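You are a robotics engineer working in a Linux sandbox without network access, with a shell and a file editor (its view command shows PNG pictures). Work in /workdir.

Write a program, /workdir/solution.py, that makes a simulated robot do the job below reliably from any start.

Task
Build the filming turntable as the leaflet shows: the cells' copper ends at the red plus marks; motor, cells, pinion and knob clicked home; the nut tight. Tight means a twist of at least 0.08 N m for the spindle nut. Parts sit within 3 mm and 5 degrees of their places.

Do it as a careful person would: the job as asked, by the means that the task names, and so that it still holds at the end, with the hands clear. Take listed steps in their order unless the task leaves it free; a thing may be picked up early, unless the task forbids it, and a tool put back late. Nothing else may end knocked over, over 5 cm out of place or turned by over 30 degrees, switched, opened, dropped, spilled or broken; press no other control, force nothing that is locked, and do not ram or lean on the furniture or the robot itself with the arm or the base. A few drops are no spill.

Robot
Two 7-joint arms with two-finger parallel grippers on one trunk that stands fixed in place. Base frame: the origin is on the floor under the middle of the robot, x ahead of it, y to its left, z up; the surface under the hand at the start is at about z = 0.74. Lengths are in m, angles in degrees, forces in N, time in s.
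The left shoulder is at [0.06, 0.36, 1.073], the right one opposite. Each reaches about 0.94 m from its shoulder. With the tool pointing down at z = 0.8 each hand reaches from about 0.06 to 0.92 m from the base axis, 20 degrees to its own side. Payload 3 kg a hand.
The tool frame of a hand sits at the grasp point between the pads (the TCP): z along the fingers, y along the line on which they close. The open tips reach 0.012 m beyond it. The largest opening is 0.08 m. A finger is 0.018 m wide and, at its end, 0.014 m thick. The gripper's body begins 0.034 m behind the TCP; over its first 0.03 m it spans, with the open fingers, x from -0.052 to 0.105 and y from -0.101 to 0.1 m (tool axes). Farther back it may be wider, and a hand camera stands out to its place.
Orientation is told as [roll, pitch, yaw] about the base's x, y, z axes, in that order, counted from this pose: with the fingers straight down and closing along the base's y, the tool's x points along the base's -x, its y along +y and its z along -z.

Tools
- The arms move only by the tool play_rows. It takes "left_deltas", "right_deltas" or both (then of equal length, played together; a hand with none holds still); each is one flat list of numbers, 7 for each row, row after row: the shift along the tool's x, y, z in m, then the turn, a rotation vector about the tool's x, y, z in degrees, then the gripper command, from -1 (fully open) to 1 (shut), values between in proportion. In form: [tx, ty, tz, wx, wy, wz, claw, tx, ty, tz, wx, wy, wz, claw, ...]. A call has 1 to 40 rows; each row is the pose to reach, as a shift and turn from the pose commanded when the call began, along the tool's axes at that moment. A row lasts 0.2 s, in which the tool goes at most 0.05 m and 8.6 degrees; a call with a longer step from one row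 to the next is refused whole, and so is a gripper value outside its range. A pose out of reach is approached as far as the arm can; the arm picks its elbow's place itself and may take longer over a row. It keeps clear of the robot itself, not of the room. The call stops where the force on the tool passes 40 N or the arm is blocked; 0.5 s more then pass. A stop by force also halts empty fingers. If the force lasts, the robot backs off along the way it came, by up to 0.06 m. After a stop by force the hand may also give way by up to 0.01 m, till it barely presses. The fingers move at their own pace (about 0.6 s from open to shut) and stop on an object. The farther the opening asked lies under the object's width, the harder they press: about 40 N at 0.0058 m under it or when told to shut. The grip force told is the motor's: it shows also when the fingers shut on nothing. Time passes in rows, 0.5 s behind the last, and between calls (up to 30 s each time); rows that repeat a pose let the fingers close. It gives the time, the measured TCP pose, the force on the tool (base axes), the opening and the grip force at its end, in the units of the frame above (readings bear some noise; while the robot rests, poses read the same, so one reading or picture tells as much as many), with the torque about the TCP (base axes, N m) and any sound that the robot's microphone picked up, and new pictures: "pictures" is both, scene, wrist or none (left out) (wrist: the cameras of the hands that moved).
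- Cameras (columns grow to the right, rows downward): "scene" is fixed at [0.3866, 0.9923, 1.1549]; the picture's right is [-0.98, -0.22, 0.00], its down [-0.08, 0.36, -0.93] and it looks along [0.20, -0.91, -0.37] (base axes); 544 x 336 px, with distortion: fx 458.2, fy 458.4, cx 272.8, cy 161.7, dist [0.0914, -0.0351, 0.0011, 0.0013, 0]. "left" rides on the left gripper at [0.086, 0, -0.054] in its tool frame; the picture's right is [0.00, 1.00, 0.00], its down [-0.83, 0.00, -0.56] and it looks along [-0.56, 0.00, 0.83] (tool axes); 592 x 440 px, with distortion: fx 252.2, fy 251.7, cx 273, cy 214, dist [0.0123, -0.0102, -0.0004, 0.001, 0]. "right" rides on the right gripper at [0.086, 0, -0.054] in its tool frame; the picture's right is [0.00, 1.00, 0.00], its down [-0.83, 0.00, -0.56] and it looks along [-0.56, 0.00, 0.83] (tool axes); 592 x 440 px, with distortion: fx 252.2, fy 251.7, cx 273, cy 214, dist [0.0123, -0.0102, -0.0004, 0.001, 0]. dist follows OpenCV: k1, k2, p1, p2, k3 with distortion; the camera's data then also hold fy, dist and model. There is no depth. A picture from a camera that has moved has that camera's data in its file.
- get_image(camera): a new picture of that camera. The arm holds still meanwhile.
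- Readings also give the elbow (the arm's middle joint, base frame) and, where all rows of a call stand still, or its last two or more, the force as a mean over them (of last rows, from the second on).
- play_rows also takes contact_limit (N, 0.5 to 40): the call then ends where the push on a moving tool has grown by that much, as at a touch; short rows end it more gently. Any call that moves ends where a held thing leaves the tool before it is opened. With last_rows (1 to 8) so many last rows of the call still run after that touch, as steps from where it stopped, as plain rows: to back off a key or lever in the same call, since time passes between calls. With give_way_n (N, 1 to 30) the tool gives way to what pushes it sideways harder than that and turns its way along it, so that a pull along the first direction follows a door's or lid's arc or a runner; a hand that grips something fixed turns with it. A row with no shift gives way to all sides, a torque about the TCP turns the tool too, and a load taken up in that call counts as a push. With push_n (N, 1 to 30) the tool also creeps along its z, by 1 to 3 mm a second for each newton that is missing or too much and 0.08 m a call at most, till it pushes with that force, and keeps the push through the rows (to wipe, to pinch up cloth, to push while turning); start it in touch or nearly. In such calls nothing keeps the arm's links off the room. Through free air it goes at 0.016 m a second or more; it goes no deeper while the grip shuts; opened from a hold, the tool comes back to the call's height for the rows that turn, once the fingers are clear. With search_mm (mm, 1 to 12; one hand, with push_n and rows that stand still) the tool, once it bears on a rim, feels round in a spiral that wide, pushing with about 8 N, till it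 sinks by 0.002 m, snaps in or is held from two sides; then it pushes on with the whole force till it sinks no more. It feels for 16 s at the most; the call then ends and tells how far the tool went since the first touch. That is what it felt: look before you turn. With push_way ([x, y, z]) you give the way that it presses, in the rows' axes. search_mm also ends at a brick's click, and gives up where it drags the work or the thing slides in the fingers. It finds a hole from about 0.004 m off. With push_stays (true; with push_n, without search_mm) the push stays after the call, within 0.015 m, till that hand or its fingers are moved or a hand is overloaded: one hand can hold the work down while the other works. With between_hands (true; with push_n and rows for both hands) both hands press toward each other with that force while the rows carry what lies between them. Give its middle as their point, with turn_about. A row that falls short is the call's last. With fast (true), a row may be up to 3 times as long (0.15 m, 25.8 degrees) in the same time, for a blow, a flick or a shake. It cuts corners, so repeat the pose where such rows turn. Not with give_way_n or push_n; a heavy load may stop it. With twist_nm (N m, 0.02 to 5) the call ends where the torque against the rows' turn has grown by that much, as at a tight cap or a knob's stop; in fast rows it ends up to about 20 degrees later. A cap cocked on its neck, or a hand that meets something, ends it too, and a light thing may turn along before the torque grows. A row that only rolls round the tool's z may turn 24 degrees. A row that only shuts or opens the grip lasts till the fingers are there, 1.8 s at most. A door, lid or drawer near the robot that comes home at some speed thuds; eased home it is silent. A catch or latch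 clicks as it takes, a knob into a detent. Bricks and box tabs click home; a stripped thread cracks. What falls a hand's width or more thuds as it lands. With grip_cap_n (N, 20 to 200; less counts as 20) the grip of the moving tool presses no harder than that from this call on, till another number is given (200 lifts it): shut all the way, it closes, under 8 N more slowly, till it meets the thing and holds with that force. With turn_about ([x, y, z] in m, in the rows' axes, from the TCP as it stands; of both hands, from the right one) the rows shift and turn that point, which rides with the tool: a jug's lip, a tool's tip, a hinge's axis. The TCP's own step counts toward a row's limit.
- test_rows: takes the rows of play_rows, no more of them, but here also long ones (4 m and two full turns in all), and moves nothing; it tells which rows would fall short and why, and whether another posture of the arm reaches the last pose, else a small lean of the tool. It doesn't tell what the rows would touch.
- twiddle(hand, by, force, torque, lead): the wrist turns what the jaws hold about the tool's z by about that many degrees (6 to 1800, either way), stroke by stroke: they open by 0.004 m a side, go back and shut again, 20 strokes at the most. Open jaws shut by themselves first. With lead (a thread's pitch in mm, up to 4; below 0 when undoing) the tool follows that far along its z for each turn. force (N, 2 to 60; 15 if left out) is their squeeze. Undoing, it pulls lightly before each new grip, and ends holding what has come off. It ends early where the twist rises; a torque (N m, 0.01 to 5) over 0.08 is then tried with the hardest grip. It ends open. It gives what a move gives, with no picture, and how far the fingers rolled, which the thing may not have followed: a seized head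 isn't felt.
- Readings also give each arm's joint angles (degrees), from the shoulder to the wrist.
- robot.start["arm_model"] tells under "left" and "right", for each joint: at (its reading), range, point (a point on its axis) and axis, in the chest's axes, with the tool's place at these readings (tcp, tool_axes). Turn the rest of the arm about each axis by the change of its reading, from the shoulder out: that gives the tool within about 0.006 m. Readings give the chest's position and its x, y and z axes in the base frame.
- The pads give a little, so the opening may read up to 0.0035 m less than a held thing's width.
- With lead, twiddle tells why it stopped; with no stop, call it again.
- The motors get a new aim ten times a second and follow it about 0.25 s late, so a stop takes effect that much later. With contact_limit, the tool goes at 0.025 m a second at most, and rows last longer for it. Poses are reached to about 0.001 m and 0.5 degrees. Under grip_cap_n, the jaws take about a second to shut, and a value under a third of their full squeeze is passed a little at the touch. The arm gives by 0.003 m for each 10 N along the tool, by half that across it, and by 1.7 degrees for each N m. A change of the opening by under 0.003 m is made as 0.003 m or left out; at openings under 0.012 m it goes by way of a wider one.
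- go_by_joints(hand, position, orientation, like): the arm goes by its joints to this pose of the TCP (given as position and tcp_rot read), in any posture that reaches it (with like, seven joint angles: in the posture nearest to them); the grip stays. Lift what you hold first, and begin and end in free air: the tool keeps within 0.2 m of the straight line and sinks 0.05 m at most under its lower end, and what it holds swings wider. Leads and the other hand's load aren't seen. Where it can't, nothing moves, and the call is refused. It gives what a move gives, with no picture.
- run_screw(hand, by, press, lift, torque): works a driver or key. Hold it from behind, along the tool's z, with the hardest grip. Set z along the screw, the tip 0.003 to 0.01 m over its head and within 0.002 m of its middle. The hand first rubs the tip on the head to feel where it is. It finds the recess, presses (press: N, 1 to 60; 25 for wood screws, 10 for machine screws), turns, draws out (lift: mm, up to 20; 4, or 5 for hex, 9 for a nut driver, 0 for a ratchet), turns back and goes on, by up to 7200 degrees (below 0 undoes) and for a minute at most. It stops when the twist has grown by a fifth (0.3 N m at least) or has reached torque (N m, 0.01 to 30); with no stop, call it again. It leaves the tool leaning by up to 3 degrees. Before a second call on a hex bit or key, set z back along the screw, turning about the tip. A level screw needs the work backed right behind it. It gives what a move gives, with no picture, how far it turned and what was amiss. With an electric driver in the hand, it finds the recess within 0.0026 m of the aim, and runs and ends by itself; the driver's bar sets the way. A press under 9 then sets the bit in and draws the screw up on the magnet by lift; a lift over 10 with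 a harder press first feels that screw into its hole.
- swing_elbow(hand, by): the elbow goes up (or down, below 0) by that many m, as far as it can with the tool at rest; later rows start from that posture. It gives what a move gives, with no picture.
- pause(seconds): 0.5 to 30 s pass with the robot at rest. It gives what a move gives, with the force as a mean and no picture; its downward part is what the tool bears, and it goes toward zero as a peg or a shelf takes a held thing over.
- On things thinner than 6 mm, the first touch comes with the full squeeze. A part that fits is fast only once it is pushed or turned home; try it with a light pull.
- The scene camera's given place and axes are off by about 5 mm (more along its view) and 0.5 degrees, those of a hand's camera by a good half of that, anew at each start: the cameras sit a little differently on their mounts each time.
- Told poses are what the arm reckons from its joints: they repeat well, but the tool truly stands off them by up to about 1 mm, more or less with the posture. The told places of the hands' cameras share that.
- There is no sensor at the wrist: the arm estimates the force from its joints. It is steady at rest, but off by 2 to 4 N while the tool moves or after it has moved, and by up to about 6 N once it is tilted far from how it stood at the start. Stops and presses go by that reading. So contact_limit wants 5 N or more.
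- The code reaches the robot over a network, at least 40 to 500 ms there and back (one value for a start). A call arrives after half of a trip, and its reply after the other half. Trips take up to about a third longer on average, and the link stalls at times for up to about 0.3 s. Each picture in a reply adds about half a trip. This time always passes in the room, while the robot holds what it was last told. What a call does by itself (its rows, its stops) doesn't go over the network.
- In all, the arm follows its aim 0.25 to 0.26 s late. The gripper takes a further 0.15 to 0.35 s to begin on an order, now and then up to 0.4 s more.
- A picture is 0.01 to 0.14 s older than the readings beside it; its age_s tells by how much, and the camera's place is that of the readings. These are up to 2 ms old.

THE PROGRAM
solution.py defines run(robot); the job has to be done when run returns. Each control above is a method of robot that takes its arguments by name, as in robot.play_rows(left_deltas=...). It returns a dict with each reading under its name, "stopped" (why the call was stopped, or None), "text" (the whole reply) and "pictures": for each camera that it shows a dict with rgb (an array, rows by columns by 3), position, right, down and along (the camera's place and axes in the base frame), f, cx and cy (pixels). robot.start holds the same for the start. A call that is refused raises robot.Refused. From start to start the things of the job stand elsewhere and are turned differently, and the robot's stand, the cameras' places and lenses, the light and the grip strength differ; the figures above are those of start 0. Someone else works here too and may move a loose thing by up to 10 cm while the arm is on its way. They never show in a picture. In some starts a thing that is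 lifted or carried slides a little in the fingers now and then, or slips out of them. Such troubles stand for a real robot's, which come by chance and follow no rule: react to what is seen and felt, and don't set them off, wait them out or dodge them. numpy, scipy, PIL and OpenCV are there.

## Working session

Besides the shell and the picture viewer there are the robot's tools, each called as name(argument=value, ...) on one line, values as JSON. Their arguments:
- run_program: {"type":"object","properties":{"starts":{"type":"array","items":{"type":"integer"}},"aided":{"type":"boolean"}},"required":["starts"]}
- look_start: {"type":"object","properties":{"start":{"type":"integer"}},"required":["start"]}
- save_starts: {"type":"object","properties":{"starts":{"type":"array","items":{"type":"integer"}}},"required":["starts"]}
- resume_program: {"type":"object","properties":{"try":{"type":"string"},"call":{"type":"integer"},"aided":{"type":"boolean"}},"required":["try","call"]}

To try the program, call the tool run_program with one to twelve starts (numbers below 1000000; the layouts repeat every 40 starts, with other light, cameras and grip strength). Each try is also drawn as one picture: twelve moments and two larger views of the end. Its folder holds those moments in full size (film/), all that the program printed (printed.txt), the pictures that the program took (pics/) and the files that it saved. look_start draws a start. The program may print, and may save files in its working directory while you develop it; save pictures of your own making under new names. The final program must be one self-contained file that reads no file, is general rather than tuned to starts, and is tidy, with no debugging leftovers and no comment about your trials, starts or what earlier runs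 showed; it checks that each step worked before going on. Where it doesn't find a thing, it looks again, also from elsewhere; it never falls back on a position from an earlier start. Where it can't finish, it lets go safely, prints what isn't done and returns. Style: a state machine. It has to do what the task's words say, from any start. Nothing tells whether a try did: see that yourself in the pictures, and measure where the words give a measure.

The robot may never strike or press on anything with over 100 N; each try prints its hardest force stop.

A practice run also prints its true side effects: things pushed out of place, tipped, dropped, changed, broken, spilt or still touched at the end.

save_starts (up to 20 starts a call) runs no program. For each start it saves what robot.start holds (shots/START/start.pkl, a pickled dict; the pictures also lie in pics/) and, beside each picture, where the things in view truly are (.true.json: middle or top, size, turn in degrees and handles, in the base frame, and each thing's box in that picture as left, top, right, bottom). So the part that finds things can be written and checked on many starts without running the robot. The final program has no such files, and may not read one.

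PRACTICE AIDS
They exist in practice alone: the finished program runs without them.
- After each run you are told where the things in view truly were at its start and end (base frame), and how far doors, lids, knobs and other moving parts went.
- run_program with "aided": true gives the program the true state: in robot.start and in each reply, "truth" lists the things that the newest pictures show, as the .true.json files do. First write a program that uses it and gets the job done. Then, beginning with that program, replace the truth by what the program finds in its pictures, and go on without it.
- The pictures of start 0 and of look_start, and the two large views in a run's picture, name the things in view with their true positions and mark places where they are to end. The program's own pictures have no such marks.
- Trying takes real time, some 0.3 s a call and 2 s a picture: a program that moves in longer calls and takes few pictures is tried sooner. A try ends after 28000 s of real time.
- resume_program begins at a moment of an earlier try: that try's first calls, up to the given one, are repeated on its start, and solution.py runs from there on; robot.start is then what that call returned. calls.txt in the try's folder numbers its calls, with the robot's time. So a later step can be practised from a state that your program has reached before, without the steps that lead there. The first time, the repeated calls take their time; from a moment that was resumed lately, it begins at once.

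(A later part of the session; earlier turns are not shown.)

```bash
cd /workdir && cat src/60_builder.py dev/log.py dev/ld.py
```

```text
# ---------------------------------------------------------------------------------------------
# The state machine
# ---------------------------------------------------------------------------------------------

STATIONS = ((520, 380), (720, 380), (720, 110), (520, 110))
SURVEY_HEIGHT = 970.0
CALIBRATION_LOOKS = ((-40, 0, 190), (20, 0, 230), (80, 20, 200), (150, 0, 190))     # yaw, pitch, distance
LEAST_QUALITY = 0.12
TOUCH, PRESS = 6, 9                         # N
SNUG_TWIST, TIGHT_TWIST = 0.1, 0.22         # N m
MOST_SETBACKS = 14


class State(Enum):
    SURVEY = auto()         # look over the bench and list the loose parts
    CHOOSE = auto()         # take the next step of the leaflet
    LOCATE = auto()         # look closely at the part
    PLAN = auto()           # choose arm, hold and seat
    PICK = auto()
    SET_DOWN = auto()       # put the part on the board, to take it anew
    ALIGN = auto()          # bring it over its seat, by sight
    INSERT = auto()         # let it in, by feel
    PRESS = auto()          # push it home
    SCREW = auto()
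    TIGHTEN = auto()
    CHECK = auto()          # let go and see whether it sits right
    RECOVER = auto()        # free the hand after a mishap
    FINISH = auto()
    DONE = auto()


class Builder:
    """Each state is the method of its name, which gives the next state."""

    def __init__(self, robot):
        self.robot = robot
        self.arms = [Arm(robot, side) for side in ('right', 'left')]
        self.scene = self.part = self.move = None
        self.held = None            # the part's pose in the tool's frame, while it is held
        self.setbacks = 0           # since the last step that was done

    def run(self):
        state = State.SURVEY
        while state is not State.DONE:
            try:
                state = getattr(self, state.name.lower())()
            except self.robot.Refused as refusal:
                self.arm.forget_aim()
                state = self.setback(f'refused: {refusal}', State.RECOVER)

    def setback(self, what, then):
        print('Setback:', what)
        self.setbacks += 1
        if self.setbacks <= MOST_SETBACKS:
            return then
        return {1: State.RECOVER, 2: State.FINISH}.get(self.setbacks - MOST_SETBACKS, State.DONE)

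    # Helpers ---------------------------------------------------------------------------------

    def use(self, arm):
        for other in self.arms:
            if other is not arm:
                other.park()
        self.arm = arm

    def holding(self):
        slack = 5.0 if self.move.seat is None else 2.5
        return self.held is not None and abs(self.arm.opening + PAD_GIVE - self.move.hold.width) < slack

    def load(self):
        return np.empty((0, 3)) if self.held is None else carry(self.held, self.part.kind.shape.cloud[::5])

    def goal(self):
        """The tool's pose that puts the held part where it is meant to go."""
        return self.scene.housing @ self.move.place @ inverse(self.held)

    def rise(self):
        return self.arm.tool[2, 3] - self.goal()[2, 3]

    def look_down(self, pose, terrain, opening=None):
        """A view from beside the pose, where the camera has what is under the fingers straight below it."""
        load = self.load()
        poses = np.array([pose @ frame(X * -aside) for aside in (70, 50, 30, 0)])
        poses[:, 2, 3] = pose[2, 3]
        room = terrain.gaps(poses, np.vstack([hand_cloud(0, FULL_OPENING), load]))[:, -1]
        poses[:, 2, 3] += np.clip(12 - room, 0, 60)
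        costs = self.arm.effort(poses) + np.clip(12 - room, 0, None) / 15 + np.arange(len(poses))
        self.arm.travel(poses[costs.argmin()], terrain, load, opening)
        return self.arm.look()

    def let_go(self):
        """Opens and draws straight up; the part is taken to stay where it is."""
        arm = self.arm
        if self.held is not None:
            centre, axis = (arm.tool @ self.held)[:3, [3, 2]].T
            self.part.pose, self.held = axis_frame(centre, axis), None
        arm.set_opening(max(arm.opening, self.move.hold.width + 2 * RELEASE_GAP))
        arm.move(shifted(arm.aim, Z * 45), step=15)

    def lose(self):
        self.held = None
        return self.setback(f'the {self.part.kind.name} left the fingers', State.SURVEY)

    # States ----------------------------------------------------------------------------------

    def survey(self):
        views, housing = [], None
        for arm in sorted(self.arms, key=lambda arm: arm is not self.arm):
            self.use(arm)
            arm.rise_to(900)
            seen = []
            for x, y in STATIONS + 25 * np.sin(self.setbacks * np.array([1.7, 2.9])):
                arm.move(frame((x, y * arm.sign, SURVEY_HEIGHT), hand_rotation(0)), opening=FULL_OPENING)
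                seen.append(arm.look())
            if not arm.lens.known:
                balance_white(seen)
                housing = spot_housing(seen)
                if housing is None:
                    return self.setback('no housing in sight', State.SURVEY)
                close, outward = [], heading(housing[:3, 3] - arm.shoulder)
                for yaw, pitch, distance in CALIBRATION_LOOKS:
                    target = np.r_[housing[:2, 3], BOARD_Z + 12]
                    arm.move(looking_pose(target, distance, hand_rotation(outward - arm.sign * yaw, pitch)))
                    close.append(arm.look())
                housing = calibrate(close, housing)
                if rate(HOUSING, close, housing).quality < 2 * LEAST_QUALITY:
                    arm.lens = Lens()
                    return self.setback('the housing is not where it seemed', State.SURVEY)
                arm.lens.known = True
                for view in seen:
                    view.renew()
            views += seen
        if self.scene is None:
            self.scene = Scene(spot_board(views, housing), housing)
        elif not self.scene.find_housing(views):
            return self.setback('no housing in sight', State.SURVEY)
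        self.scene.take_stock(views)
        return State.CHOOSE

    def choose(self):
        kind = next((kind for kind in LEAFLET_ORDER if self.scene.free_seats(kind)), None)
        if kind is None:
            return State.FINISH
        parts = [part for part in self.scene.loose if part.kind is kind]
        if not parts:
            return self.setback(f'no {kind.name} in sight', State.SURVEY)
        self.part = max(parts, key=lambda part: (-part.troubles, part.pose[0, 3]))
        return State.LOCATE

    def locate(self):
        scene, part = self.scene, self.part
        centre, terrain = part.pose[:3, 3], scene.terrain()
        cover = scene.cover(centre, part)
        options = {arm: viewpoints(arm, centre, 130 + 0.8 * part.kind.shape.radius, terrain, cover)
                   for arm in self.arms}
        self.use(min(options, key=lambda arm: options[arm][0] + arm.parked))
        views, poses = [], options[self.arm][1:]
        for pose in poses:
            self.arm.travel(pose, terrain, opening=FULL_OPENING)
            views.append(self.arm.look())

        rivals = [kind for kind in LOOK_ALIKES if scene.free_seats(kind)] if part.kind in LOOK_ALIKES else [part.kind]
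        seen = {kind: find_pose(kind, views, spot_part(kind, views, centre).pose[:3, 3], cover) for kind in rivals}
        kind = max(seen, key=lambda kind: seen[kind].merit)
        if seen[kind].quality < LEAST_QUALITY:
            scene.vain[part.kind].append(centre)
            self.arm.failures += poses
            return self.setback(f'the {part.kind.name} is not where it was', State.SURVEY)
        part.pose = seen[kind].pose
        if kind is not part.kind:
            scene.rename(part, kind)
            return self.setback(f'that is the {kind.name}', State.CHOOSE)
        scene.refresh_around(part, views)
        return State.PLAN

    def plan(self):
        self.move = plan_part(self.part, self.scene, self.arms, 2 * self.part.shifts)
        if self.move is None:
            self.part.troubles += 1
            return self.setback(f'no way to take the {self.part.kind.name}', State.CHOOSE)
        self.use(self.move.arm)
        if self.move.seat is not None and self.part.kind.blinds:
            terrain = self.scene.terrain()
            above = shifted(self.scene.housing @ self.move.place @ self.move.hold.pose, Z * 70)
            if not self.scene.follow_housing([self.look_down(above, terrain)]):
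                return self.setback('the housing is not where it was', State.SURVEY)
        return State.PICK

    def pick(self):
        arm, part, hold, scene = self.arm, self.part, self.move.hold, self.scene
        shape, cover = part.kind.shape, scene.cover(part.pose[:3, 3], part)
        pose = self.move.grasp @ inverse(hold.pose)
        views = [self.look_down(shifted(self.move.grasp, Z * 45), scene.terrain(), hold.width + 2 * PICK_GAP)]
        seen = follow(shape, views, pose, cover, reach=4, height=0.2, tilt=0.3)
        if seen.quality < LEAST_QUALITY:
            return self.setback(f'the {part.kind.name} has moved', State.LOCATE)

        grasp = seen.pose @ hold.pose
        clear = 6 + np.ptp(carry(pose, shape.cloud)[:, 2])
        arm.move(shifted(grasp, Z * max(clear, arm.aim[2, 3] - grasp[2, 3])), shifted(grasp, Z * clear))
        arm.move(grasp, step=3, contact_limit=TOUCH)
        if np.linalg.norm(arm.tool[:3, 3] - grasp[:3, 3]) > 2.2:
            arm.failures.append(self.move.grasp)
            arm.rise_to(grasp[2, 3] + 45)
            return self.setback(f'the fingers did not get down beside the {part.kind.name}', State.LOCATE)

        views.append(arm.look())
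        slant = abs(90 * part.kind.lies - angle_between(pose[:3, 2], Z))
        seen = follow(shape, views, seen.pose, cover, reach=2, height=1.5, tilt=0.3 + 0.15 * slant)
        if seen.quality < LEAST_QUALITY:
            arm.rise_to(grasp[2, 3] + 45)
            return self.setback(f'the {part.kind.name} is not between the fingers', State.LOCATE)
        off = (seen.pose @ hold.pose - arm.tool)[:3, 3]
        if np.linalg.norm(off) > 1.2:
            arm.move(shifted(arm.aim, off), step=1, contact_limit=TOUCH)
        self.held = squared(inverse(arm.tool) @ seen.pose, inverse(hold.pose))
        arm.set_opening(0)
        if not self.holding():
            arm.failures.append(self.move.grasp)
            self.let_go()
            return self.setback(f'no good grip on the {part.kind.name}', State.LOCATE)
        if self.move.seat is None:
            return State.SET_DOWN
        off = self.goal()[:3, 3] - arm.tool[:3, 3]
        if np.linalg.norm(off[:2]) < 2 and abs(off[2]) < part.kind.mouth:
            return State.SCREW if part.kind.lead else State.PRESS
        return State.ALIGN

    def set_down(self):
        arm, part = self.arm, self.part
        arm.rise_to(arm.aim[2, 3] + 12, step=4)
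        arm.travel(shifted(self.goal(), Z * 12), self.scene.terrain(part), self.load())
        arm.move(shifted(self.goal(), -Z), step=2, contact_limit=TOUCH)
        if not self.holding():
            return self.lose()
        self.let_go()
        part.shifts += 1
        if self.setbacks > MOST_SETBACKS:
            return State.FINISH
        return State.LOCATE if part.shifts < 4 else self.setback('one more shift', State.LOCATE)

    def align(self):
        arm, kind, scene = self.arm, self.part.kind, self.scene
        arm.rise_to(arm.aim[2, 3] + 12, step=4)
        views = [self.look_down(shifted(self.goal(), Z * (kind.entry + 30)), scene.terrain(self.part))]
        held = self.held
        for rise in (kind.entry + 6, kind.entry + 3):
            if not self.holding():
                return self.lose()
            self.held = follow_held(kind.shape, views, held)
            past = [view.without(kind.shape, view.tool @ self.held) for view in views]
            if not kind.blinds and not scene.follow_housing(past):
                return self.setback('the housing is not where it was', State.RECOVER)
            goal = self.goal()
            if not arm.move(shifted(goal, Z * max(rise, arm.aim[2, 3] - goal[2, 3])), shifted(goal, Z * rise), step=20):
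                arm.failures.append(goal)
                return self.setback(f'could not bring the {kind.name} over its seat', State.RECOVER)
            views += [arm.look()] if len(views) < 2 else []
        return State.INSERT

    def insert(self):
        arm, kind = self.arm, self.part.kind
        arm.clicked = False
        arm.move(shifted(self.goal(), -Z), step=1.5, contact_limit=TOUCH)
        if self.rise() > kind.mouth and self.holding():
            arm.press(PRESS, search_mm=3)
        if not self.holding():
            return self.lose()
        if self.rise() <= kind.mouth:
            return State.SCREW if kind.lead else State.PRESS
        arm.rise_to(arm.tool[2, 3] + 25)
        self.part.troubles += 1
        return self.setback(f'the {kind.name} did not go in', State.ALIGN if self.part.troubles % 3 else State.RECOVER)

    def press(self):
        arm, kind = self.arm, self.part.kind
        for force, wiggle in ((PRESS, 0), (17, 0), (24, 0), (29, 6)) if kind.clicks else ((PRESS, 0), (PRESS, 12)):
            if arm.clicked if kind.clicks else self.rise() < 1.2:
                break
            arm.press(force, 0 if kind.lies else wiggle, self.held)
        return State.CHECK

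    def screw(self):
        arm, kind = self.arm, self.part.kind
        turns = max(self.rise(), 0) / kind.lead + 1
        arm.twiddle(min(1800, 360 * turns), kind.lead, SNUG_TWIST)
        if not arm.stopped and self.rise() > -1:
            return State.SCREW
        if self.rise() < 2.5:
            return State.TIGHTEN
        arm.twiddle(-1800, -kind.lead, TIGHT_TWIST)
        return self.setback(f'the {kind.name} binds', State.ALIGN if self.holding() else State.RECOVER)

    def tighten(self):
        """Bears down, so that the housing can't turn along, and turns till the twist is there."""
        arm = self.arm
        arm.set_opening(0)
        if self.holding():
            arm.press(PRESS)
            arm.play([arm.aim @ level_frame(0, 0, 0, angle) for angle in range(1, 16)],
                     push_n=PRESS + 4, twist_nm=TIGHT_TWIST)
            arm.clicked = 'torque grew' in (arm.stopped or '')
        return State.CHECK

    def check(self):
        arm, part, scene, seat = self.arm, self.part, self.scene, self.move.seat
        kind, above = part.kind, shifted(arm.tool, Z * 45)
        part.fast = part.fast or arm.clicked
        self.let_go()
        arm.set_opening(FULL_OPENING)
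        views = [arm.look(), self.look_down(above, scene.terrain())]
        if not scene.follow_housing([view.without(kind.shape, part.pose) for view in views]) and not kind.blinds:
            return self.setback('the housing is not where it was', State.SURVEY)
        meant = scene.housing @ self.move.place
        seen = follow(kind.shape, views, meant, scene.cover(meant[:3, 3], part), reach=4, height=3, tilt=3)
        off = np.linalg.norm(seen.pose[:3, 3] - meant[:3, 3])
        self.seen = seen, meant
        if seen.quality < LEAST_QUALITY or off > 2.5 or angle_between(seen.pose[:3, 2], meant[:3, 2]) > 5:
            return self.setback(f'the {kind.name} does not sit right', State.LOCATE)
        if (kind.clicks or kind.lead) and not part.fast:
            return self.setback(f'the {kind.name} is not fast', State.LOCATE)
        scene.build(part, seat)
        self.setbacks = 0
        return State.CHOOSE

    def recover(self):
        arm = self.arm
        arm.rise_to(arm.tool[2, 3] + 30)
        if self.move is None or not self.holding():
            self.held = None
            return State.SURVEY if self.setbacks <= MOST_SETBACKS else State.FINISH
        self.move = plan_set_down(self.part, self.held, self.move, self.scene, self.arms)
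        return State.SET_DOWN

    def finish(self):
        for arm in self.arms:
            arm.park()
        missing = [kind.name for kind in LEAFLET_ORDER if self.scene is None or self.scene.free_seats(kind)]
        print('Not done: ' + ', '.join(missing) if missing else 'The turntable is built.')
        return State.DONE


def run(robot):
    Builder(robot).run()


import pickle,time,traceback
np.set_printoptions(precision=1,suppress=True,linewidth=220)
import builtins
_T=open('trace.txt','w')
def print(*a,**k):
    builtins.print(*a,file=_T,flush=True)
    if str(a[0]).startswith(('Setback','Not done','The turn','Traceback','sim ')): builtins.print(*a)
LOG=[]; NOW=dict(t=0,b=None,state=None,truth=None,calls=0)
_call=Arm.call
def _logged_call(self,name,**kw):
    r=_call(self,name,**kw); NOW['t']=r['time_s']; NOW['calls']+=1
    extra=[l for l in self.text.split('\n') if l.startswith(('heard','fingers rolled')) or 'first touch' in l or 'out of reach' in l]
    special={k:v for k,v in kw.items() if k in('push_n','search_mm','contact_limit','twist_nm','by')}
    if extra or self.stopped or special:
        b=NOW['b']; rise=' rise %.1f'%b.rise() if b.held is not None else ''
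        st=(self.stopped or '').split('): ')[-1].split(';')[0].replace('the force on the tool changed by as much as was asked','touch')
        print('      ',special,rise,'F',self.force,'w %.1f'%self.opening,st,*extra)
    return r
Arm.call=_logged_call
def _look(self):
    r=self.robot.get_image(camera=self.side); p=r['pictures'][self.side]; b=NOW['b']; NOW['truth']=r.get('truth'); NOW['calls']+=1
    q={k:v for k,v in p.items() if k!='rgb'}; q['png']=cv2.imencode('.png',p['rgb'])[1]
    LOG.append(dict(picture=q,side=self.side,tool=self.tool,opening=self.opening,truth=r.get('truth'),state=NOW['state'],step=NOW['step'],t=NOW['t'],
        kind=b.part.kind.name if b.part else None,held=b.held,part=b.part.pose if b.part else None,housing=b.scene.housing if b.scene else None,
        built=[(k.name,s) for k,s in b.scene.built] if b.scene else [],place=b.move.place if b.move else None,hold=b.move.hold.pose if b.move else None))
    return View(p,self.lens,self.tool,self.opening)
Arm.look=_look
def _true(name,near):
    c=[t for t in NOW['truth'] or [] if t['name'].endswith(name)]
    if c:
        t=min(c,key=lambda t:np.linalg.norm(1000*np.array(t['centre'])-near)); return 1000*np.array(t['centre']),t
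    return None,None
def _report(b,state,nxt):
    p=b.part; s=''
    if state is State.SURVEY and b.scene:
        s='H %s yaw %.1f board %s '%(b.scene.housing[:3,3],heading(b.scene.housing[:3,0]),b.scene.board[:2,3])+' '.join('%s%s'%(q.kind.name[:3],q.pose[:2,3].round().astype(int)) for q in b.scene.loose)
        if NOW['truth'] is not None:
            T=[t for x in LOG[-16:] for t in x['truth']]; NOW['truth']=T
            s+='\n        errors '+' '.join('%s %.0f'%(q.kind.name[:3],np.linalg.norm(_true(q.kind.name,q.pose[:3,3])[0]-q.pose[:3,3])) for q in b.scene.loose if _true(q.kind.name,q.pose[:3,3])[0] is not None)
    if state is State.LOCATE:
        s='%s tilt %.0f yaw %.0f'%(p.pose[:3,3],angle_between(p.pose[:3,2],Z),heading(p.pose[:3,2])); c,t=_true(p.kind.name,p.pose[:3,3])
        if t: s+='  err %s true tilt %s yaw %s'%(p.pose[:3,3]-c,t['tilt'],t['yaw'])
    if state is State.PLAN and b.move:
        m=b.move; s='%s cost %.1f lean %.0f/%.0f %s w %.0f in hand %s'%(m.arm.side,m.cost,angle_between(m.grasp[:3,2],-Z),angle_between((m.place@m.hold.pose)[:3,2],-Z),'seat' if m.seat is not None else 'STAGE',m.hold.width,inverse(m.hold.pose)[:3,3])
    if state in(State.PICK,State.ALIGN) and b.held is not None:
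        s='held %s pitch %.1f w %.1f'%(b.held[:3,3],turn_vector(swing(inverse(b.move.hold.pose)[:3,2],b.held[:3,2]))[1],b.arm.opening); c,t=_true(p.kind.name,b.arm.tool[:3,3])
        if t: s+=' true %s'%carry(inverse(LOG[-1]['tool']),c)
    if state in(State.ALIGN,State.CHECK):
        H=b.scene.housing; s+=' H %s yaw %.1f q %.2f'%(H[:3,3],heading(H[:3,0]),getattr(b.scene,'quality',0)); c,t=_true('housing',H[:3,3])
        if t:
            TH=level_frame(c[0],c[1],748,t['yaw']+90)@frame(X*18); s+=' true %s %s'%(TH[:2,3],t['yaw']+90); c,t=_true(p.kind.name,b.arm.tool[:3,3])
            if t and b.held is not None:
                T=inverse(H)@LOG[-1]['tool']; s+=' REL %s tilt %s'%(T[:3,:3].T@((T@b.held)[:3,3]-carry(inverse(TH),c)),t['tilt'])
    if state is State.CHECK and hasattr(b,'seen'):
        seen,meant=b.seen; s+=' | off %s ang %.1f q %.2f'%(seen.pose[:3,3]-meant[:3,3],angle_between(seen.pose[:3,2],meant[:3,2]),seen.quality); c,t=_true(p.kind.name,meant[:3,3])
        if t: s+=' true off %s tilt %s'%(c-meant[:3,3],t['tilt'])
    if s or state is not State.CHOOSE: print('%4.0f c%d %s %s %s'%(NOW['t'],NOW['calls'],state.name,p.kind.name if p else '',s))
def _wrap(state):
    f=getattr(Builder,state.name.lower())
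    def g(self):
        NOW['state']=state.name; NOW['step']=NOW.get('step',0)+1
        nxt=f(self)
        try: _report(self,state,nxt)
        except Exception: print(traceback.format_exc())
        if STOP_AFTER and self.scene and any(k.name==STOP_AFTER for k,_ in self.scene.built) and nxt is State.CHOOSE: return State.FINISH
        return nxt
    setattr(Builder,state.name.lower(),g)
STOP_AFTER=None
for _s in State:
    if _s is not State.DONE: _wrap(_s)
def run(robot):
    b=NOW['b']=Builder(robot); t0=time.process_time()
    try: b.run()
    except Exception: print(traceback.format_exc())
    print('sim %.0f s, cpu %.0f s'%(NOW['t'],time.process_time()-t0))
    pickle.dump(dict(views=LOG,lens={a.side:(a.lens.error,a.lens.white) for a in b.arms},board=b.scene.board if b.scene else None),open('log.pkl','wb'))
exec(open('/workdir/dev/vis.py').read())
class Run:
    def __init__(s,d):
        s.name=d.rstrip('/').split('/')[-1]; D=pickle.load(open(d+'/log.pkl','rb')); s.v=D['views']; s.board=D['board']; s.L={}
        for k,(e,w) in D['lens'].items(): s.L[k]=Lens(); s.L[k].error,s.L[k].white=e,w
    def view(s,x):
        p=dict(x['picture']); p['rgb']=cv2.imdecode(p['png'],1); return View(p,s.L[x['side']],x['tool'],x['opening'])
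    def steps(s,*states):
        for _,g in itertools.groupby(s.v,key=lambda x:x['step']):
            g=list(g)
            if g[0]['state'] in states: yield g
    def scene(s,x):
        sc=Scene(s.board,x['housing'])
        for n,seat in x['built']:
            p=Part(KIND[n],None); sc.loose.append(p); sc.build(p,seat)
        return sc
def true(x,name,near):
    c=[t for t in x['truth'] or [] if t['name'].endswith(name)]
    if not c: return None,None
    t=min(c,key=lambda t:np.linalg.norm(1000*np.array(t['centre'])-near)); return 1000*np.array(t['centre']),t
def true_housing(x):
    c,t=true(x,'housing',0)
    return None if c is None else level_frame(c[0],c[1],748,t['yaw']+90)@frame(X*18)
```

```bash
cd /workdir && cat src/30_vision.py src/35_find.py
```

```text
# ---------------------------------------------------------------------------------------------
# Pictures
# ---------------------------------------------------------------------------------------------

# Middle and spread of each paint in (log red/green, log blue/green, log brightness).
PAINTS = {
    'board': ((-0.28, 0.20, -0.55), (0.08, 0.06, 0.6)),
    'table': ((0.19, -0.23, -0.4), (0.06, 0.06, 0.6)),
    'grey': ((0.01, 0.02, -0.4), (0.08, 0.08, 0.6)),
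    'steel': ((0.01, 0.03, -0.8), (0.1, 0.1, 0.8)),
    'black': ((0.0, 0.07, -1.6), (0.12, 0.11, 0.4)),
    'navy': ((-0.29, 0.43, -1.6), (0.2, 0.22, 0.45)),
    'red': ((1.0, 0.0, -1.2), (0.3, 0.12, 0.55)),
    'blue': ((-0.48, 0.7, -1.05), (0.2, 0.2, 0.55)),
    'green': ((-0.72, -0.48, -1.35), (0.23, 0.19, 0.55)),
    'brass': ((0.25, -0.85, -1.0), (0.15, 0.3, 0.6)),
    'copper': ((0.46, -0.63, -1.1), (0.15, 0.22, 0.55)),
    'orange': ((0.7, -0.6, -1.1), (0.22, 0.25, 0.55)),
}
GROUNDS, NEUTRALS, WARM = ('board', 'table'), ('grey', 'steel', 'black'), ('red', 'orange', 'brass')
EDGE_WAYS = 8
EDGE_VARIANCE = 3.0


def sample(image, pixels):
    pixels = pixels.astype(np.float32)
    return cv2.remap(image, pixels[..., 0], pixels[..., 1], cv2.INTER_LINEAR)


class Lens:
    """What is learnt about a hand camera: how it sits off its told place, and its white."""

    def __init__(self):
        self.error = np.zeros(6)
        self.white = np.full(3, 200.0)
        self.known = False


class View:
    """A picture from a hand camera, freed of distortion."""

    def __init__(self, picture, lens, tool, opening):
        self.lens, self.tool, self.opening = lens, tool, opening
        axes = np.column_stack([picture[name] for name in ('right', 'down', 'along')])
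        self.told = frame(1000 * np.array(picture['position']), Rotation.from_matrix(axes).as_matrix())
        self.focal = np.array([picture['f'], picture.get('fy', picture['f'])])
        self.centre = np.array([picture['cx'], picture['cy']], float)
        self.size = picture['rgb'].shape[1::-1]
        matrix = np.diag([*self.focal, 1])
        matrix[:2, 2] = self.centre
        maps = cv2.initUndistortRectifyMap(matrix, np.array(picture.get('dist', [0.0] * 5), float),
                                           None, matrix, self.size, cv2.CV_32FC1)
        self.image = cv2.remap(picture['rgb'].astype(np.float32), *maps, cv2.INTER_CUBIC,
                               borderMode=cv2.BORDER_REPLICATE).clip(0, 255)
        self.renew()

    def renew(self):
        """Takes over what is now known about the lens."""
        self.pose = nudged(self.told, self.lens.error)
        self.eye = self.pose[:3, 3]
        for name in ('clear', 'layers'):
            self.__dict__.pop(name, None)

    def flatten(self, points):
        """Pixels of points that are given in the camera's frame."""
        return points[..., :2] / np.maximum(points[..., 2:], 1) * self.focal + self.centre

    def pixels(self, points):
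        return self.flatten(carry(inverse(self.pose), points))

    def index(self, pixels):
        return (np.clip(pixels[..., 1] + 0.5, 0, self.size[1] - 1).astype(int),
                np.clip(pixels[..., 0] + 0.5, 0, self.size[0] - 1).astype(int))

    def beside(self, shape, pose):
        """1 at the pixels that the shape leaves free."""
        rows, columns = np.mgrid[1:self.size[1]:3, 1:self.size[0]:3]
        flat = (np.column_stack([columns.ravel(), rows.ravel()]) - self.centre) / self.focal
        camera = inverse(pose) @ self.pose
        rays = unit(np.column_stack([flat, np.ones(len(flat))])) @ camera[:3, :3].T
        free = np.isinf(shape.depth(camera[:3, 3], rays))
        free = cv2.resize(free.reshape(rows.shape).astype(np.uint8), self.size)
        return cv2.erode(free, np.ones((5, 5)), borderValue=0)

    @cached_property
    def clear(self):
        """1 at the pixels that the hand leaves free."""
        return self.beside(Shape(HAND_BODY.solids + fingers(self.opening)), self.tool).astype(np.float32)

    def without(self, shape, pose):
        """The same view, but blind where the shape is."""
        view = copy.copy(self)
        view.renew()
        view.clear = self.clear * self.beside(shape, pose)
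        return view

    def colours(self):
        logs = np.log(cv2.GaussianBlur(self.image, (0, 0), 0.7) / self.lens.white + 0.05)
        return np.dstack([logs[..., 0] - logs[..., 1], logs[..., 2] - logs[..., 1], logs.mean(axis=2)])

    def likeness(self):
        """For each paint and pixel: from -1 where it is surely something else to 1 where it is that."""
        colour = self.colours().transpose(2, 0, 1).astype(np.float32)
        chance = np.array([(1 + sum(((c - m) / s) ** 2 for c, m, s in zip(colour, *paint)) / 4) ** -3
                           for paint in PAINTS.values()])
        named = dict(zip(PAINTS, chance))
        rival = np.array([0.02 + sum(named[other] for other in GROUNDS if other != name)
                          + 0.25 * sum(named[other] for other in WARM if other != name and name in WARM)
                          for name in PAINTS])
        likeness = (chance - rival) / (chance + rival)
        glare = 1.3 * ramp(self.image.max(axis=2), 225, 250) - 1
        likeness[len(GROUNDS):] = np.maximum(likeness[len(GROUNDS):], glare)
        return likeness

    @cached_property
    def layers(self):
        """How well, in percent, each pixel suits an edge of each direction and each paint."""
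        logs = np.log(cv2.GaussianBlur(self.image, (0, 0), 0.8) + 25)
        dx, dy = (cv2.Sobel(logs, cv2.CV_32F, k, 1 - k, scale=1 / 8) for k in (1, 0))
        xx, xy, yy = ((a * b).mean(axis=2) for a, b in ((dx, dx), (dx, dy), (dy, dy)))
        strongest = cv2.dilate(xx + yy, np.ones((5, 5))) + 0.02 ** 2
        edges = [cv2.GaussianBlur(((yy - xx) * np.cos(a) - 2 * xy * np.sin(a)) / strongest, (0, 0), 0.7)
                 for a in np.arange(EDGE_WAYS, dtype=np.float32) * 2 * np.pi / EDGE_WAYS]
        edges = np.clip(edges, 0, 0.8) * 1.6 - 0.3
        return (np.concatenate([edges, self.likeness()]) * (100 * self.clear)).astype(np.int8)

    def paint(self, name):
        return self.layers[EDGE_WAYS + list(PAINTS).index(name)] / np.float32(100)

    def agreement(self, shape, pose, shifts, cover=None):
        """The evidence for the shape at the pose moved by each shift, and the most it could be."""
        eye = carry(inverse(pose), self.eye)
        local = inverse(self.pose) @ pose
        points, pieces = shape.edges(eye)
        spots, areas, paints = shape.surface(eye)
        along = self.flatten(carry(local, points + pieces)) - self.flatten(carry(local, points))
        way = np.rint(np.arctan2(along[:, 1], along[:, 0]) / np.pi * EDGE_WAYS).astype(int) % EDGE_WAYS
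        lengths = np.linalg.norm(np.cross(pieces, unit(points - eye)), axis=1)
        points = np.vstack([points, spots])
        weights = np.r_[lengths, max(2.5 / shape.radius, 0.06) * areas]
        whole = weights.sum()
        if cover is not None:
            weights *= ~cover.hides(self.eye, carry(pose, points))
        points = carry(local, points)
        x, y, z = np.float32(points.T)[:, None] + np.float32(self.pose[:3, :3].T @ shifts.T)[:, :, None]
        columns, rows = ((along / z * float(focal) + float(centre + 0.5)).clip(0, size - 1).astype(np.int32)
                         for along, focal, centre, size in zip((x, y), self.focal, self.centre, self.size))
        cells = (np.int32(np.r_[way, EDGE_WAYS + paints]) * self.size[1] + rows) * self.size[0] + columns
        most = 0.4 * whole + 0.6 * weights @ self.clear[self.index(self.flatten(points))]
        return self.layers.take(cells) @ np.float32(weights / 100), most

    def find_edges(self, shape, pose, reach, cover=None):
        """Where the picture has the shape's edges: model points, pixels, normals and weights."""
        points, pieces = shape.edges(carry(inverse(pose), self.eye))
        pixels = self.pixels(carry(pose, points))
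        along = self.pixels(carry(pose, points + 0.1 * pieces)) - pixels
        weights = np.minimum(10 * np.linalg.norm(along, axis=1), 4) * self.clear[self.index(pixels)]
        if cover is not None:
            weights *= ~cover.hides(self.eye, carry(pose, points))
        along = unit(along)
        normals = along[:, ::-1] * (-1, 1)
        steps = np.arange(-2 * np.ceil(reach) - 3, 2 * np.ceil(reach) + 4) / 2
        line = pixels[:, None] + steps[:, None] * normals[:, None]
        profile = sum(sample(self.image, line + k * along[:, None]) for k in (-1.2, 0, 1.2)) / 3
        slope = np.linalg.norm(profile[:, 4:] + profile[:, 3:-1] - profile[:, 1:-3] - profile[:, :-4], axis=2)
        before, here, after, steps = slope[:, :-2], slope[:, 1:-1], slope[:, 2:], steps[3:-3]
        merit = (here > before) * (here >= after) * np.sqrt(here) * np.exp(-(steps / reach) ** 2)
        best = np.arange(len(points)), merit.argmax(axis=1)
        bend = np.maximum(2 * here[best] - before[best] - after[best], 1e-6)
        offsets = steps[best[1]] + np.clip((after[best] - before[best]) / bend / 4, -0.25, 0.25)
        weights *= (merit[best] > 0) * ramp(here[best], 10, 50)
        return points, pixels + offsets[:, None] * normals, normals, weights


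def fit(shape, views, place, doubt, reaches=(3, 2, 1.5, 1.5), cover=None):
    """The parameters for which the shape's edges lie best on those of the pictures.

    place(parameters, view) is the shape's pose, and doubt tells how far from 0 each may well be.
    """
    doubt = np.array(doubt, float)
    parameters = np.zeros(len(doubt))
    for reach in reaches:
        found = [view.find_edges(shape, place(parameters, view), reach, cover) for view in views]
        weights = np.concatenate([edge[3] for edge in found])

        def misses(trial):
            return np.concatenate([
                np.sum((view.pixels(carry(place(trial, view), points)) - pixels) * normals, axis=1)
                for view, (points, pixels, normals, _) in zip(views, found)])

        miss = misses(parameters)
        slopes = np.column_stack([(misses(parameters + 0.01 * way) - miss) / 0.01
                                  for way in np.eye(len(doubt))])
        step = np.zeros(len(doubt))
        for _ in range(5):
            trust = weights / (1 + ((miss + slopes @ step) / (0.35 * reach)) ** 2) ** 2 / EDGE_VARIANCE
            step = -np.linalg.solve(slopes.T @ (trust[:, None] * slopes) + np.diag(doubt ** -2),
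                                    slopes.T @ (trust * miss) + parameters / doubt ** 2)
        parameters = parameters + step
    return parameters


# ---------------------------------------------------------------------------------------------
# Finding things in pictures
# ---------------------------------------------------------------------------------------------

CELL_SIZE = 2.0
PLAN = np.stack(np.meshgrid(np.arange(240, 1020, CELL_SIZE), np.arange(-700, 720, CELL_SIZE),
                            indexing='ij'), axis=-1)


def balance_white(views):
    """Sets the white of the views' lens so that board and table have their known colours."""
    for _ in range(3):
        colours = np.vstack([view.colours()[view.clear > 0][::7] for view in views])
        known = np.array([PAINTS[name][0] for name in ('board', 'table')])
        casts = [np.median(colours[np.linalg.norm(colours[:, :2] - paint[:2], axis=1) < 0.2] - paint, axis=0)
                 for paint in known]
        red, blue, light = np.nan_to_num(np.mean(casts, axis=0))
        views[0].lens.white = views[0].lens.white * np.exp(np.array([red, 0, blue]) + light)
    for view in views:
        view.renew()


def from_above(views, layer, z):
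    """The mean of a layer of the views on a level plane."""
    points = np.dstack([PLAN, np.full(PLAN.shape[:2], z)])
    total, weight = 0.0, 1e-9
    for view in views:
        pixels = view.pixels(points)
        share = sample(view.clear, pixels) * unit(view.eye - points)[..., 2] ** 4
        total, weight = total + share * sample(np.float32(layer(view)), pixels), weight + share
    return np.float32(total / weight)


def disc_mean(plan, radius):
    offsets = np.arange(-int(radius / CELL_SIZE), int(radius / CELL_SIZE) + 1) * CELL_SIZE
    disc = (np.hypot(*np.meshgrid(offsets, offsets)) <= radius).astype(np.float32)
    return cv2.filter2D(plan, -1, disc / disc.sum())


def peaks(plan, count, apart, least):
    """The places of the highest peaks of a plan."""
    plan = plan.copy()
    for _ in range(count):
        cell = np.unravel_index(plan.argmax(), plan.shape)
        if plan[cell] < least:
            return
        yield PLAN[cell]
        plan[np.linalg.norm(PLAN - PLAN[cell], axis=2) < apart] = -np.inf


@dataclass
class Sighting:
    """How well a shape at a pose agrees with pictures: in all, and as a share of the most possible."""
    evidence: float
    quality: float
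    pose: np.ndarray

    @property
    def merit(self):
        return self.evidence * max(self.quality, 0.01)


def match(shape, views, poses, shifts, cover=None):
    """For each pose, the best of its shifts; the best of these first."""
    found = []
    for pose in poses:
        evidence, most = map(sum, zip(*(view.agreement(shape, pose, shifts, cover) for view in views)))
        best = evidence.argmax()
        found.append(Sighting(evidence[best], evidence[best] / max(most, 1), shifted(pose, shifts[best])))
    return sorted(found, key=lambda sighting: -sighting.evidence)


def best_views(views, point, count, radius=20.0):
    """Those of the views that show the surroundings of a point, the nearest and steepest first."""
    around = point + lattice(radius / 1.4, radius / 1.4, radius / 1.4, 0)
    worth = [view.clear[view.index(view.pixels(around))].mean() ** 3
             * unit(view.eye - point)[2] / np.linalg.norm(view.eye - point) for view in views]
    return [views[k] for k in np.argsort(worth)[::-1][:count] if worth[k] > 0.15 * max(worth)]


def spot_housing(views):
    """The housing's pose to within a few millimetres, or None."""
    white = from_above(views, lambda view: np.minimum(view.paint('grey'), view.colours()[..., 2] + 1),
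                       BOARD_Z + 25)
    found = []
    for x, y in peaks(2 * disc_mean(white, 88) - 1.8 * disc_mean(white, 120), 3, 100, 0.2):
        near = best_views(views, np.array([x, y, BOARD_Z]), 1, 80)
        middle = match(RIM, near, [frame((x, y, BOARD_Z))], lattice(2, 24, 24, 8))[0].pose
        found += match(HOUSING, near, [middle @ level_frame(0, 0, 0, yaw) for yaw in range(0, 360, 3)],
                       lattice(1.5, 1.5, 1.5, 0))[:1]
    best = max(found, key=lambda sighting: sighting.evidence, default=None)
    return best.pose if best and best.quality > 0.15 else None


def calibrate(views, housing):
    """Finds how the views' camera sits on its mount; gives the housing's pose as it then shows."""
    lens = views[0].lens
    equations, offsets = [np.diag([0, 0, 1, 0.1, 0.1, 0.1])], [np.zeros(6)]
    housing = shifted(housing, Z * (BOARD_Z - housing[2, 3]))
    for view in views:
        seen = match(RIM, [view], [housing], lattice(2, 18, 18, 12))[0].pose
        equations.append(np.hstack([np.eye(3), -view.pose[:3, :3]]))
        offsets.append(seen[:3, 3] - housing[:3, 3])
    rough = np.linalg.lstsq(np.vstack(equations), np.concatenate(offsets), rcond=None)[0]
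    housing, lens.error = shifted(housing, rough[:3] * (1, 1, 0)), lens.error + np.r_[rough[3:], 0, 0, 0]
    for view in views:
        view.renew()
    housing = match(HOUSING, views, [housing @ level_frame(0, 0, 0, yaw) for yaw in range(-4, 5)],
                    lattice(1, 0, 0, 0))[0].pose

    def placed(values):
        return housing @ level_frame(*values[6:10])

    def apparent(values, view):
        wobble = values[10 + 3 * views.index(view):][:3]
        camera = shifted(nudged(view.told, lens.error + values[:6]), wobble)
        return view.pose @ inverse(camera) @ placed(values)

    values = fit(HOUSING, views, apparent, [5, 5, 5, 0.5, 0.5, 0.5, 9, 9, 0.5, 3] + [0.3] * 3 * len(views),
                 reaches=(4, 3, 2, 2, 1.5, 1.5))
    lens.error = lens.error + values[:6]
    for view in views:
        view.renew()
    return placed(values)


def spot_board(views, housing):
    """The board's pose. Its cradles and forks tell which end is which."""
    blue = from_above(views, lambda view: view.paint('board'), BOARD_Z)
    solid = cv2.morphologyEx((blue > 0).astype(np.uint8), cv2.MORPH_OPEN, np.ones((7, 7)))
    near = np.linalg.norm(PLAN - housing[:2, 3], axis=2) < 650
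    (x, y), (length, width), yaw = cv2.minAreaRect(PLAN[(solid > 0) & near].astype(np.float32))
    yaw += 90 * (length > width)
    rough = match(HOLDERS, views, [level_frame(x, y, BOARD_Z, yaw + extra) for extra in (-1, 0, 1, 179, 180, 181)],
                  lattice(2, 16, 16, 0))[0].pose
    values = fit(HOLDERS, views, lambda v, view: rough @ level_frame(v[0], v[1], 0, v[2]), [5, 5, 2])
    return rough @ level_frame(values[0], values[1], 0, values[2])


def directions(apart, most=180):
    """Directions about so many degrees apart, up to an angle from z."""
    for tilt in np.arange(0, most + 0.01, apart):
        count = max(1, round(360 * np.sin(np.radians(tilt)) / apart))
        for yaw in np.arange(count) * 360 / count:
            yield turn(Z * yaw) @ turn(Y * tilt) @ Z


def rate(shape, views, pose, cover=None):
    return match(shape, views, [pose], np.zeros((1, 3)), cover)[0]


def polish(shape, views, pose, doubt=(3, 3, 3, 10, 10), cover=None):
    """The pose of a round thing, fitted to its edges."""
    return nudged(pose, np.r_[fit(shape, views, lambda v, _: nudged(pose, np.r_[v, 0]), doubt, cover=cover), 0])


def spot_part(kind, views, centre):
    """The best sighting of a part near a roughly known place, taking it to rest level."""
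    axes = [turn(Z * yaw) @ X for yaw in range(0, 180 if kind.reversible else 360, 15)] if kind.lies else [Z]
    pose = match(kind.shape, views, [axis_frame(centre, axis) for axis in axes], lattice(2, 14, 14, 10))[0].pose
    return match(kind.shape, views, [pose], lattice(0.7, 2, 2, 2))[0]


def find_pose(kind, views, centre, cover, spread=6):
    """The best sighting of a part near a place, however it lies."""
    shape = kind.shape
    if shape.radius > 30:
        axes = directions(250 / shape.radius, 1250 / shape.radius)
    else:
        axes = directions(22.5, 90 if kind.reversible else 180)
    apart = min(22.5, 250 / shape.radius)
    rough = match(shape, views, [axis_frame(centre, axis) for axis in axes],
                  lattice(spread / 3, spread, spread, spread), cover)
    found = []
    for pose in (sighting.pose for sighting in rough[:5]):
        for lean, step in ((apart / 2, spread / 6), (apart / 4, 0.5)):
            leans = [pose @ frame(0, swing(Z, axis)) for axis in directions(lean, lean)]
            pose = match(shape, views, leans, lattice(step, 2 * step, 2 * step, 2 * step), cover)[0].pose
        found.append(rate(shape, views, polish(shape, views, pose, cover=cover), cover))
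    best = max(found, key=lambda sighting: sighting.evidence)
    centre, axis = best.pose[:3, 3], best.pose[:3, 2]
    if kind.reversible and axis[2] < 0:
        axis = -axis

    # Parts mostly rest level, so a slant has to show clearly.
    level = axis_frame(centre, axis * (1, 1, 0) if kind.lies else Z)
    level = match(shape, views, [level], lattice(0.5, 1.5, 1.5, 1.5), cover)[0].pose
    level = polish(shape, views, level, (3, 3, 3, 10 if kind.lies else 0.01, 0.01), cover)
    flat = rate(shape, views, level, cover)
    if flat.evidence > 0.88 * best.evidence and angle_between(level[:3, 2], axis) < 16:
        best, axis = flat, level[:3, 2] if kind.lies else Z
    return Sighting(best.evidence, best.quality, axis_frame(best.pose[:3, 3], axis))


def follow(shape, views, pose, cover, reach, height, tilt):
    """The sighting of a thing that is within the reach of the pose; height and tilt are as doubtful as given."""
    shifts = lattice(reach / 5, reach, reach, height)
    scores = sum(view.agreement(shape, pose, shifts, cover)[0] for view in views)
    rough = shifted(pose, shifts[np.argmax(scores * (1 - 0.03 * np.linalg.norm(shifts, axis=1)))])

    def place(values, _=None):
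        return frame(rough[:3, 3] + values[:3], turn(values[3:]) @ rough[:3, :3])

    return rate(shape, views, place(fit(shape, views, place, (1.5, 1.5, height, tilt, tilt, 3), cover=cover)), cover)


def slid(held, x, z, pitch):
    """A part's pose in the tool's frame, changed in the ways that the pads allow."""
    return frame(held[:3, 3] + (x, 0, z), turn(Y * pitch) @ held[:3, :3])


def squared(seen, meant):
    """The pose in the tool's frame that a part takes as the pads shut on it."""
    x, _, z = seen[:3, 3] - meant[:3, 3]
    return slid(meant, x, z, turn_vector(swing(meant[:3, 2], seen[:3, 2]))[1])


def follow_held(shape, views, held):
    """The pose of a part in the tool's frame: as it was, unless the views show that it has slid."""
    shifts, found = lattice(0.5, 0, 0, 9), []
    for pitch in range(-20, 21, 4):
        scores = sum(view.agreement(shape, view.tool @ slid(held, 0, 0, pitch), shifts @ view.tool[:3, :3].T)[0]
                     for view in views)
        scores = scores * (1 - 0.02 * np.linalg.norm(shifts, axis=1) - 0.01 * abs(pitch))
        found.append((scores.max(), *shifts[scores.argmax(), ::2], pitch))
    rough = np.array(max(found)[1:])
    _, z, pitch = rough + fit(shape, views, lambda v, view: view.tool @ slid(held, *rough + v), (0.05, 1, 2))
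    return slid(held, 0, z * (abs(z) > 1.8), pitch * (abs(pitch) > 3 + 60 / shape.radius))
```

```bash
cd /workdir && for s in 32 8 12 0; do echo "=== $s"; grep -n -B3 -A3 "Setback\|blocked" runs/021_start$s/trace.txt | cut -c1-260 | head -60; done
```

```text
=== 32
65- 345 c187 INSERT large gear 
66- 345 c187 PRESS large gear 
67- 353 c193 CHECK large gear  H [624.2  43.3 748. ] yaw -1.9 q 0.33 true [625.   43.4] -2.0 | off [-0.2 -0.  -0.6] ang 1.8 q 0.38 true off [ 0.9 -0.3  0. ] tilt 0
68:       {}  F [ 1.2 -2.3 -0.9] w 80.0 the arm was blocked (forearm on something outside)
69:       {}  F [ 3.6  2.1 -1.2] w 80.0 the arm was blocked (forearm on something outside)
70- 365 c199 LOCATE roller [774.  114.9 750.2] tilt 90 yaw 8  err [ 2.  -7.1 -5.8] true tilt 0 yaw 13.0
71:Setback: no way to take the roller
72- 365 c199 PLAN roller 
73:       {}  F [ 1.6 -2.5  0.4] w 80.0 the arm was blocked (forearm on something outside)
74- 382 c205 LOCATE roller [762.6  80.5 755.3] tilt 90 yaw -10  err [ 0.6 -1.5 -0.7] true tilt 0 yaw -9.0
75:       {}  F [ 0.8 -1.7  0. ] w 80.0 the arm was blocked
76- 386 c206 PLAN roller left cost 5.4 lean 5/5 seat w 16 in hand [0.  0.  6.5]
77-       {'contact_limit': 6}  F [ 0.1 -0.2  3. ] w 23.8 
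78- 395 c212 PICK roller held [0.3 0.  6.1] pitch 0.1 w 14.7 true [1.2 1.2 6. ]
--
106- 545 c289 INSERT roller 
107- 545 c289 PRESS roller 
108- 553 c295 CHECK roller  H [624.6  43.2 748.2] yaw -1.8 q 0.33 true [625.   43.4] -2.0 | off [-0.4  0.6 -0.1] ang 0.5 q 0.29 true off [-0.1  0.6 -0.5] tilt 0
109:Setback: the knob is not where it was
110- 561 c299 LOCATE knob [ 578.  -320.   754.7] tilt 0 yaw 0  err [-90.   -4.   -1.3] true tilt 0 yaw 105.0
111- 586 c317 SURVEY knob H [625.2  40.7 748.1] yaw -2.1 board [654.3  43. ] pla[739 399] pli[ 754 -106] nut[ 765 -205] kno[ 667 -318]
112-        errors pla 3 pli 3 nut 1 kno 3
=== 8
=== 12
59- 314 c174 INSERT small gear 
60- 314 c174 PRESS small gear 
61- 322 c180 CHECK small gear  H [626.5  44.9 748.4] yaw -0.0 q 0.40 true [626.  45.] 0.0 | off [ 0.6 -0.3  0.6] ang 2.4 q 0.44 true off [-0.8  0.6 -0.5] tilt 0
62:       {}  F [-0.4 -0.4  1.1] w 79.9 the arm was blocked
63- 330 c184 LOCATE large gear [ 656.4 -344.5  754.2] tilt 0 yaw 0  err [ 1.4  0.5 -0.8] true tilt 0 yaw 66.0
64- 330 c184 PLAN large gear right cost 2.1 lean 0/0 seat w 23 in hand [ 0.  0. 12.]
65-       {'contact_limit': 6}  F [-0.8 -1.2  2.3] w 31.4 
--
112- 589 c320 LOCATE knob [ 475.1 -236.8  748.1] tilt 158 yaw 167  err [ 0.1 -0.8 -2.9] true tilt 90 yaw 96.0
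113- 589 c320 PLAN knob right cost 21.7 lean 9/50 STAGE w 22 in hand [-1.   0.   8.3]
114-       {'contact_limit': 6}  F [-0.4 -1.4  0.6] w 30.0 
115:Setback: the knob is not between the fingers
116- 601 c326 PICK knob 
117- 606 c330 LOCATE knob [ 480.1 -235.4  744.5] tilt 84 yaw -167  err [ 5.1  0.6 -6.5] true tilt 90 yaw 96.0
118:Setback: no way to take the knob
119- 606 c330 PLAN knob 
120- 612 c334 LOCATE knob [ 475.6 -235.9  751.2] tilt 91 yaw -174  err [0.6 0.1 0.2] true tilt 90 yaw 96.0
121- 619 c336 PLAN knob left cost 8.5 lean 51/30 STAGE w 22 in hand [1.3 0.  8. ]
=== 0
129-       {'push_n': 9}  rise 0.4 F [2.  1.9 2.2] w 32.5 
130- 620 c351 PRESS platter 
131- 628 c357 CHECK platter  H [673.2  93.2 748.3] yaw -1.5 q 0.02 true [672.   93.7] -1.0 | off [-0.1 -0.3  0.8] ang 0.2 q 0.56 true off [-1.2 -0.  -0.3] tilt 0
132:       {}  F [-1.5 -0.2  0.1] w 80.0 the arm was blocked (forearm on something outside)
133:       {}  F [-0.6 -0.3 -0.1] w 80.0 the arm was blocked
134- 638 c363 LOCATE nut [ 698.6 -310.2  729.9] tilt 34 yaw -99  err [ 13.6   2.8 -21.1] true tilt 37 yaw -21.0
135:Setback: no way to take the nut
136- 638 c363 PLAN nut 
137:       {}  F [-1.7 -0.4  0.3] w 80.0 the arm was blocked
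138:       {}  F [-1.4  0.6  0.1] w 80.0 the arm was blocked (forearm on something outside)
139- 642 c367 LOCATE nut [ 704.6 -309.2  719.7] tilt 34 yaw -103  err [ 19.6   3.8 -31.3] true tilt 37 yaw -21.0
140:Setback: no way to take the nut
141- 642 c367 PLAN nut 
142:       {}  F [-1.  -0.3 -0.8] w 80.0 the arm was blocked
143:       {}  F [-1.2 -0.3  0.5] w 80.0 the arm was blocked
144- 646 c371 LOCATE nut [ 705.2 -308.1  717.7] tilt 33 yaw -101  err [ 20.2   4.9 -33.3] true tilt 37 yaw -21.0
145:Setback: no way to take the nut
146- 646 c371 PLAN nut 
147:       {}  F [-0.4 -1.2  0.3] w 80.0 the arm was blocked (forearm on something outside)
148:       {}  F [-1.1 -0.6 -0.4] w 80.0 the arm was blocked
149- 651 c375 LOCATE nut [ 700.2 -307.   724.7] tilt 36 yaw -97  err [ 15.2   6.  -26.3] true tilt 37 yaw -21.0
150:Setback: no way to take the nut
151- 651 c375 PLAN nut 
152:       {}  F [-1.   0.5  0.8] w 80.0 the arm was blocked
153:       {}  F [-1.6 -0.4  0.2] w 80.0 the arm was blocked
154- 655 c379 LOCATE nut [ 692.6 -308.2  736.9] tilt 35 yaw -106  err [  7.6   4.8 -14.1] true tilt 37 yaw -21.0
155:Setback: no way to take the nut
156- 655 c379 PLAN nut 
157:       {}  F [-1.4  1.   1. ] w 80.0 the arm was blocked (forearm on something outside)
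158:       {}  F [-1.4  1.3  0.6] w 80.0 the arm was blocked
159- 661 c383 LOCATE nut [ 689.8 -310.7  742.6] tilt 25 yaw -131  err [ 4.8  2.3 -8.4] true tilt 37 yaw -21.0
160:Setback: no way to take the nut
161- 661 c383 PLAN nut 
162- 666 c387 LOCATE nut [ 684.8 -312.   750.5] tilt 35 yaw -88  err [-0.2  1.  -0.5] true tilt 37 yaw -21.0
163- 666 c387 PLAN nut right cost 5.9 lean 25/10 STAGE w 26 in hand [-0.2  0.  11. ]
164:       {}  F [-2.7  0.8 -0.1] w 34.0 the arm was blocked (forearm on something outside)
165:       {}  F [-1.7  0.7  0.7] w 34.0 the arm was blocked (forearm on something outside)
166:       {'contact_limit': 6}  F [-2.1  1.4  0.8] w 34.0 the arm was blocked (forearm on something outside)
167:Setback: the fingers did not get down beside the nut
168- 674 c391 PICK nut 
169:       {}  F [-1.6  0.  -0.5] w 79.8 the arm was blocked (forearm on something outside)
170- 678 c395 LOCATE nut [ 684.7 -311.8  750.7] tilt 38 yaw -87  err [-0.3  1.2 -0.3] true tilt 37 yaw -21.0
171- 678 c395 PLAN nut right cost 8.2 lean 18/20 STAGE w 26 in hand [ 0.3  0.  10.4]
172-       {'contact_limit': 6}  F [-1.2  1.3  0.8] w 34.3 
--
195-       {'contact_limit': 6}  F [-0.9  1.6 -0.8] w 64.0 
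196- 939 c451 PICK plinth held [ 3.   0.  14.1] pitch -0.3 w 54.5 true [ 2.4 -0.1 14.5]
197-       {}  rise 11.5 F [-1.2 -0.7 -0.4] w 0.0 the held thing left the tool
198:Setback: the plinth left the fingers
199- 942 c454 ALIGN plinth  H [673.7  93.7 748.9] yaw -0.9 q 0.51 true [673.   93.7] -1.0
200:       {}  F [-1.6  0.5  0.5] w 79.8 the arm was blocked (forearm on something outside)
201- 966 c472 SURVEY plinth H [672.9  93.8 749.4] yaw -2.3 board [705.2  94.7] pli[801 -87]
202-        errors pli 2
203- 978 c477 LOCATE plinth [801.6 -87.  763.9] tilt 0 yaw 0  err [-0.4  0.  -0.1] true tilt 0 yaw -49.0
```

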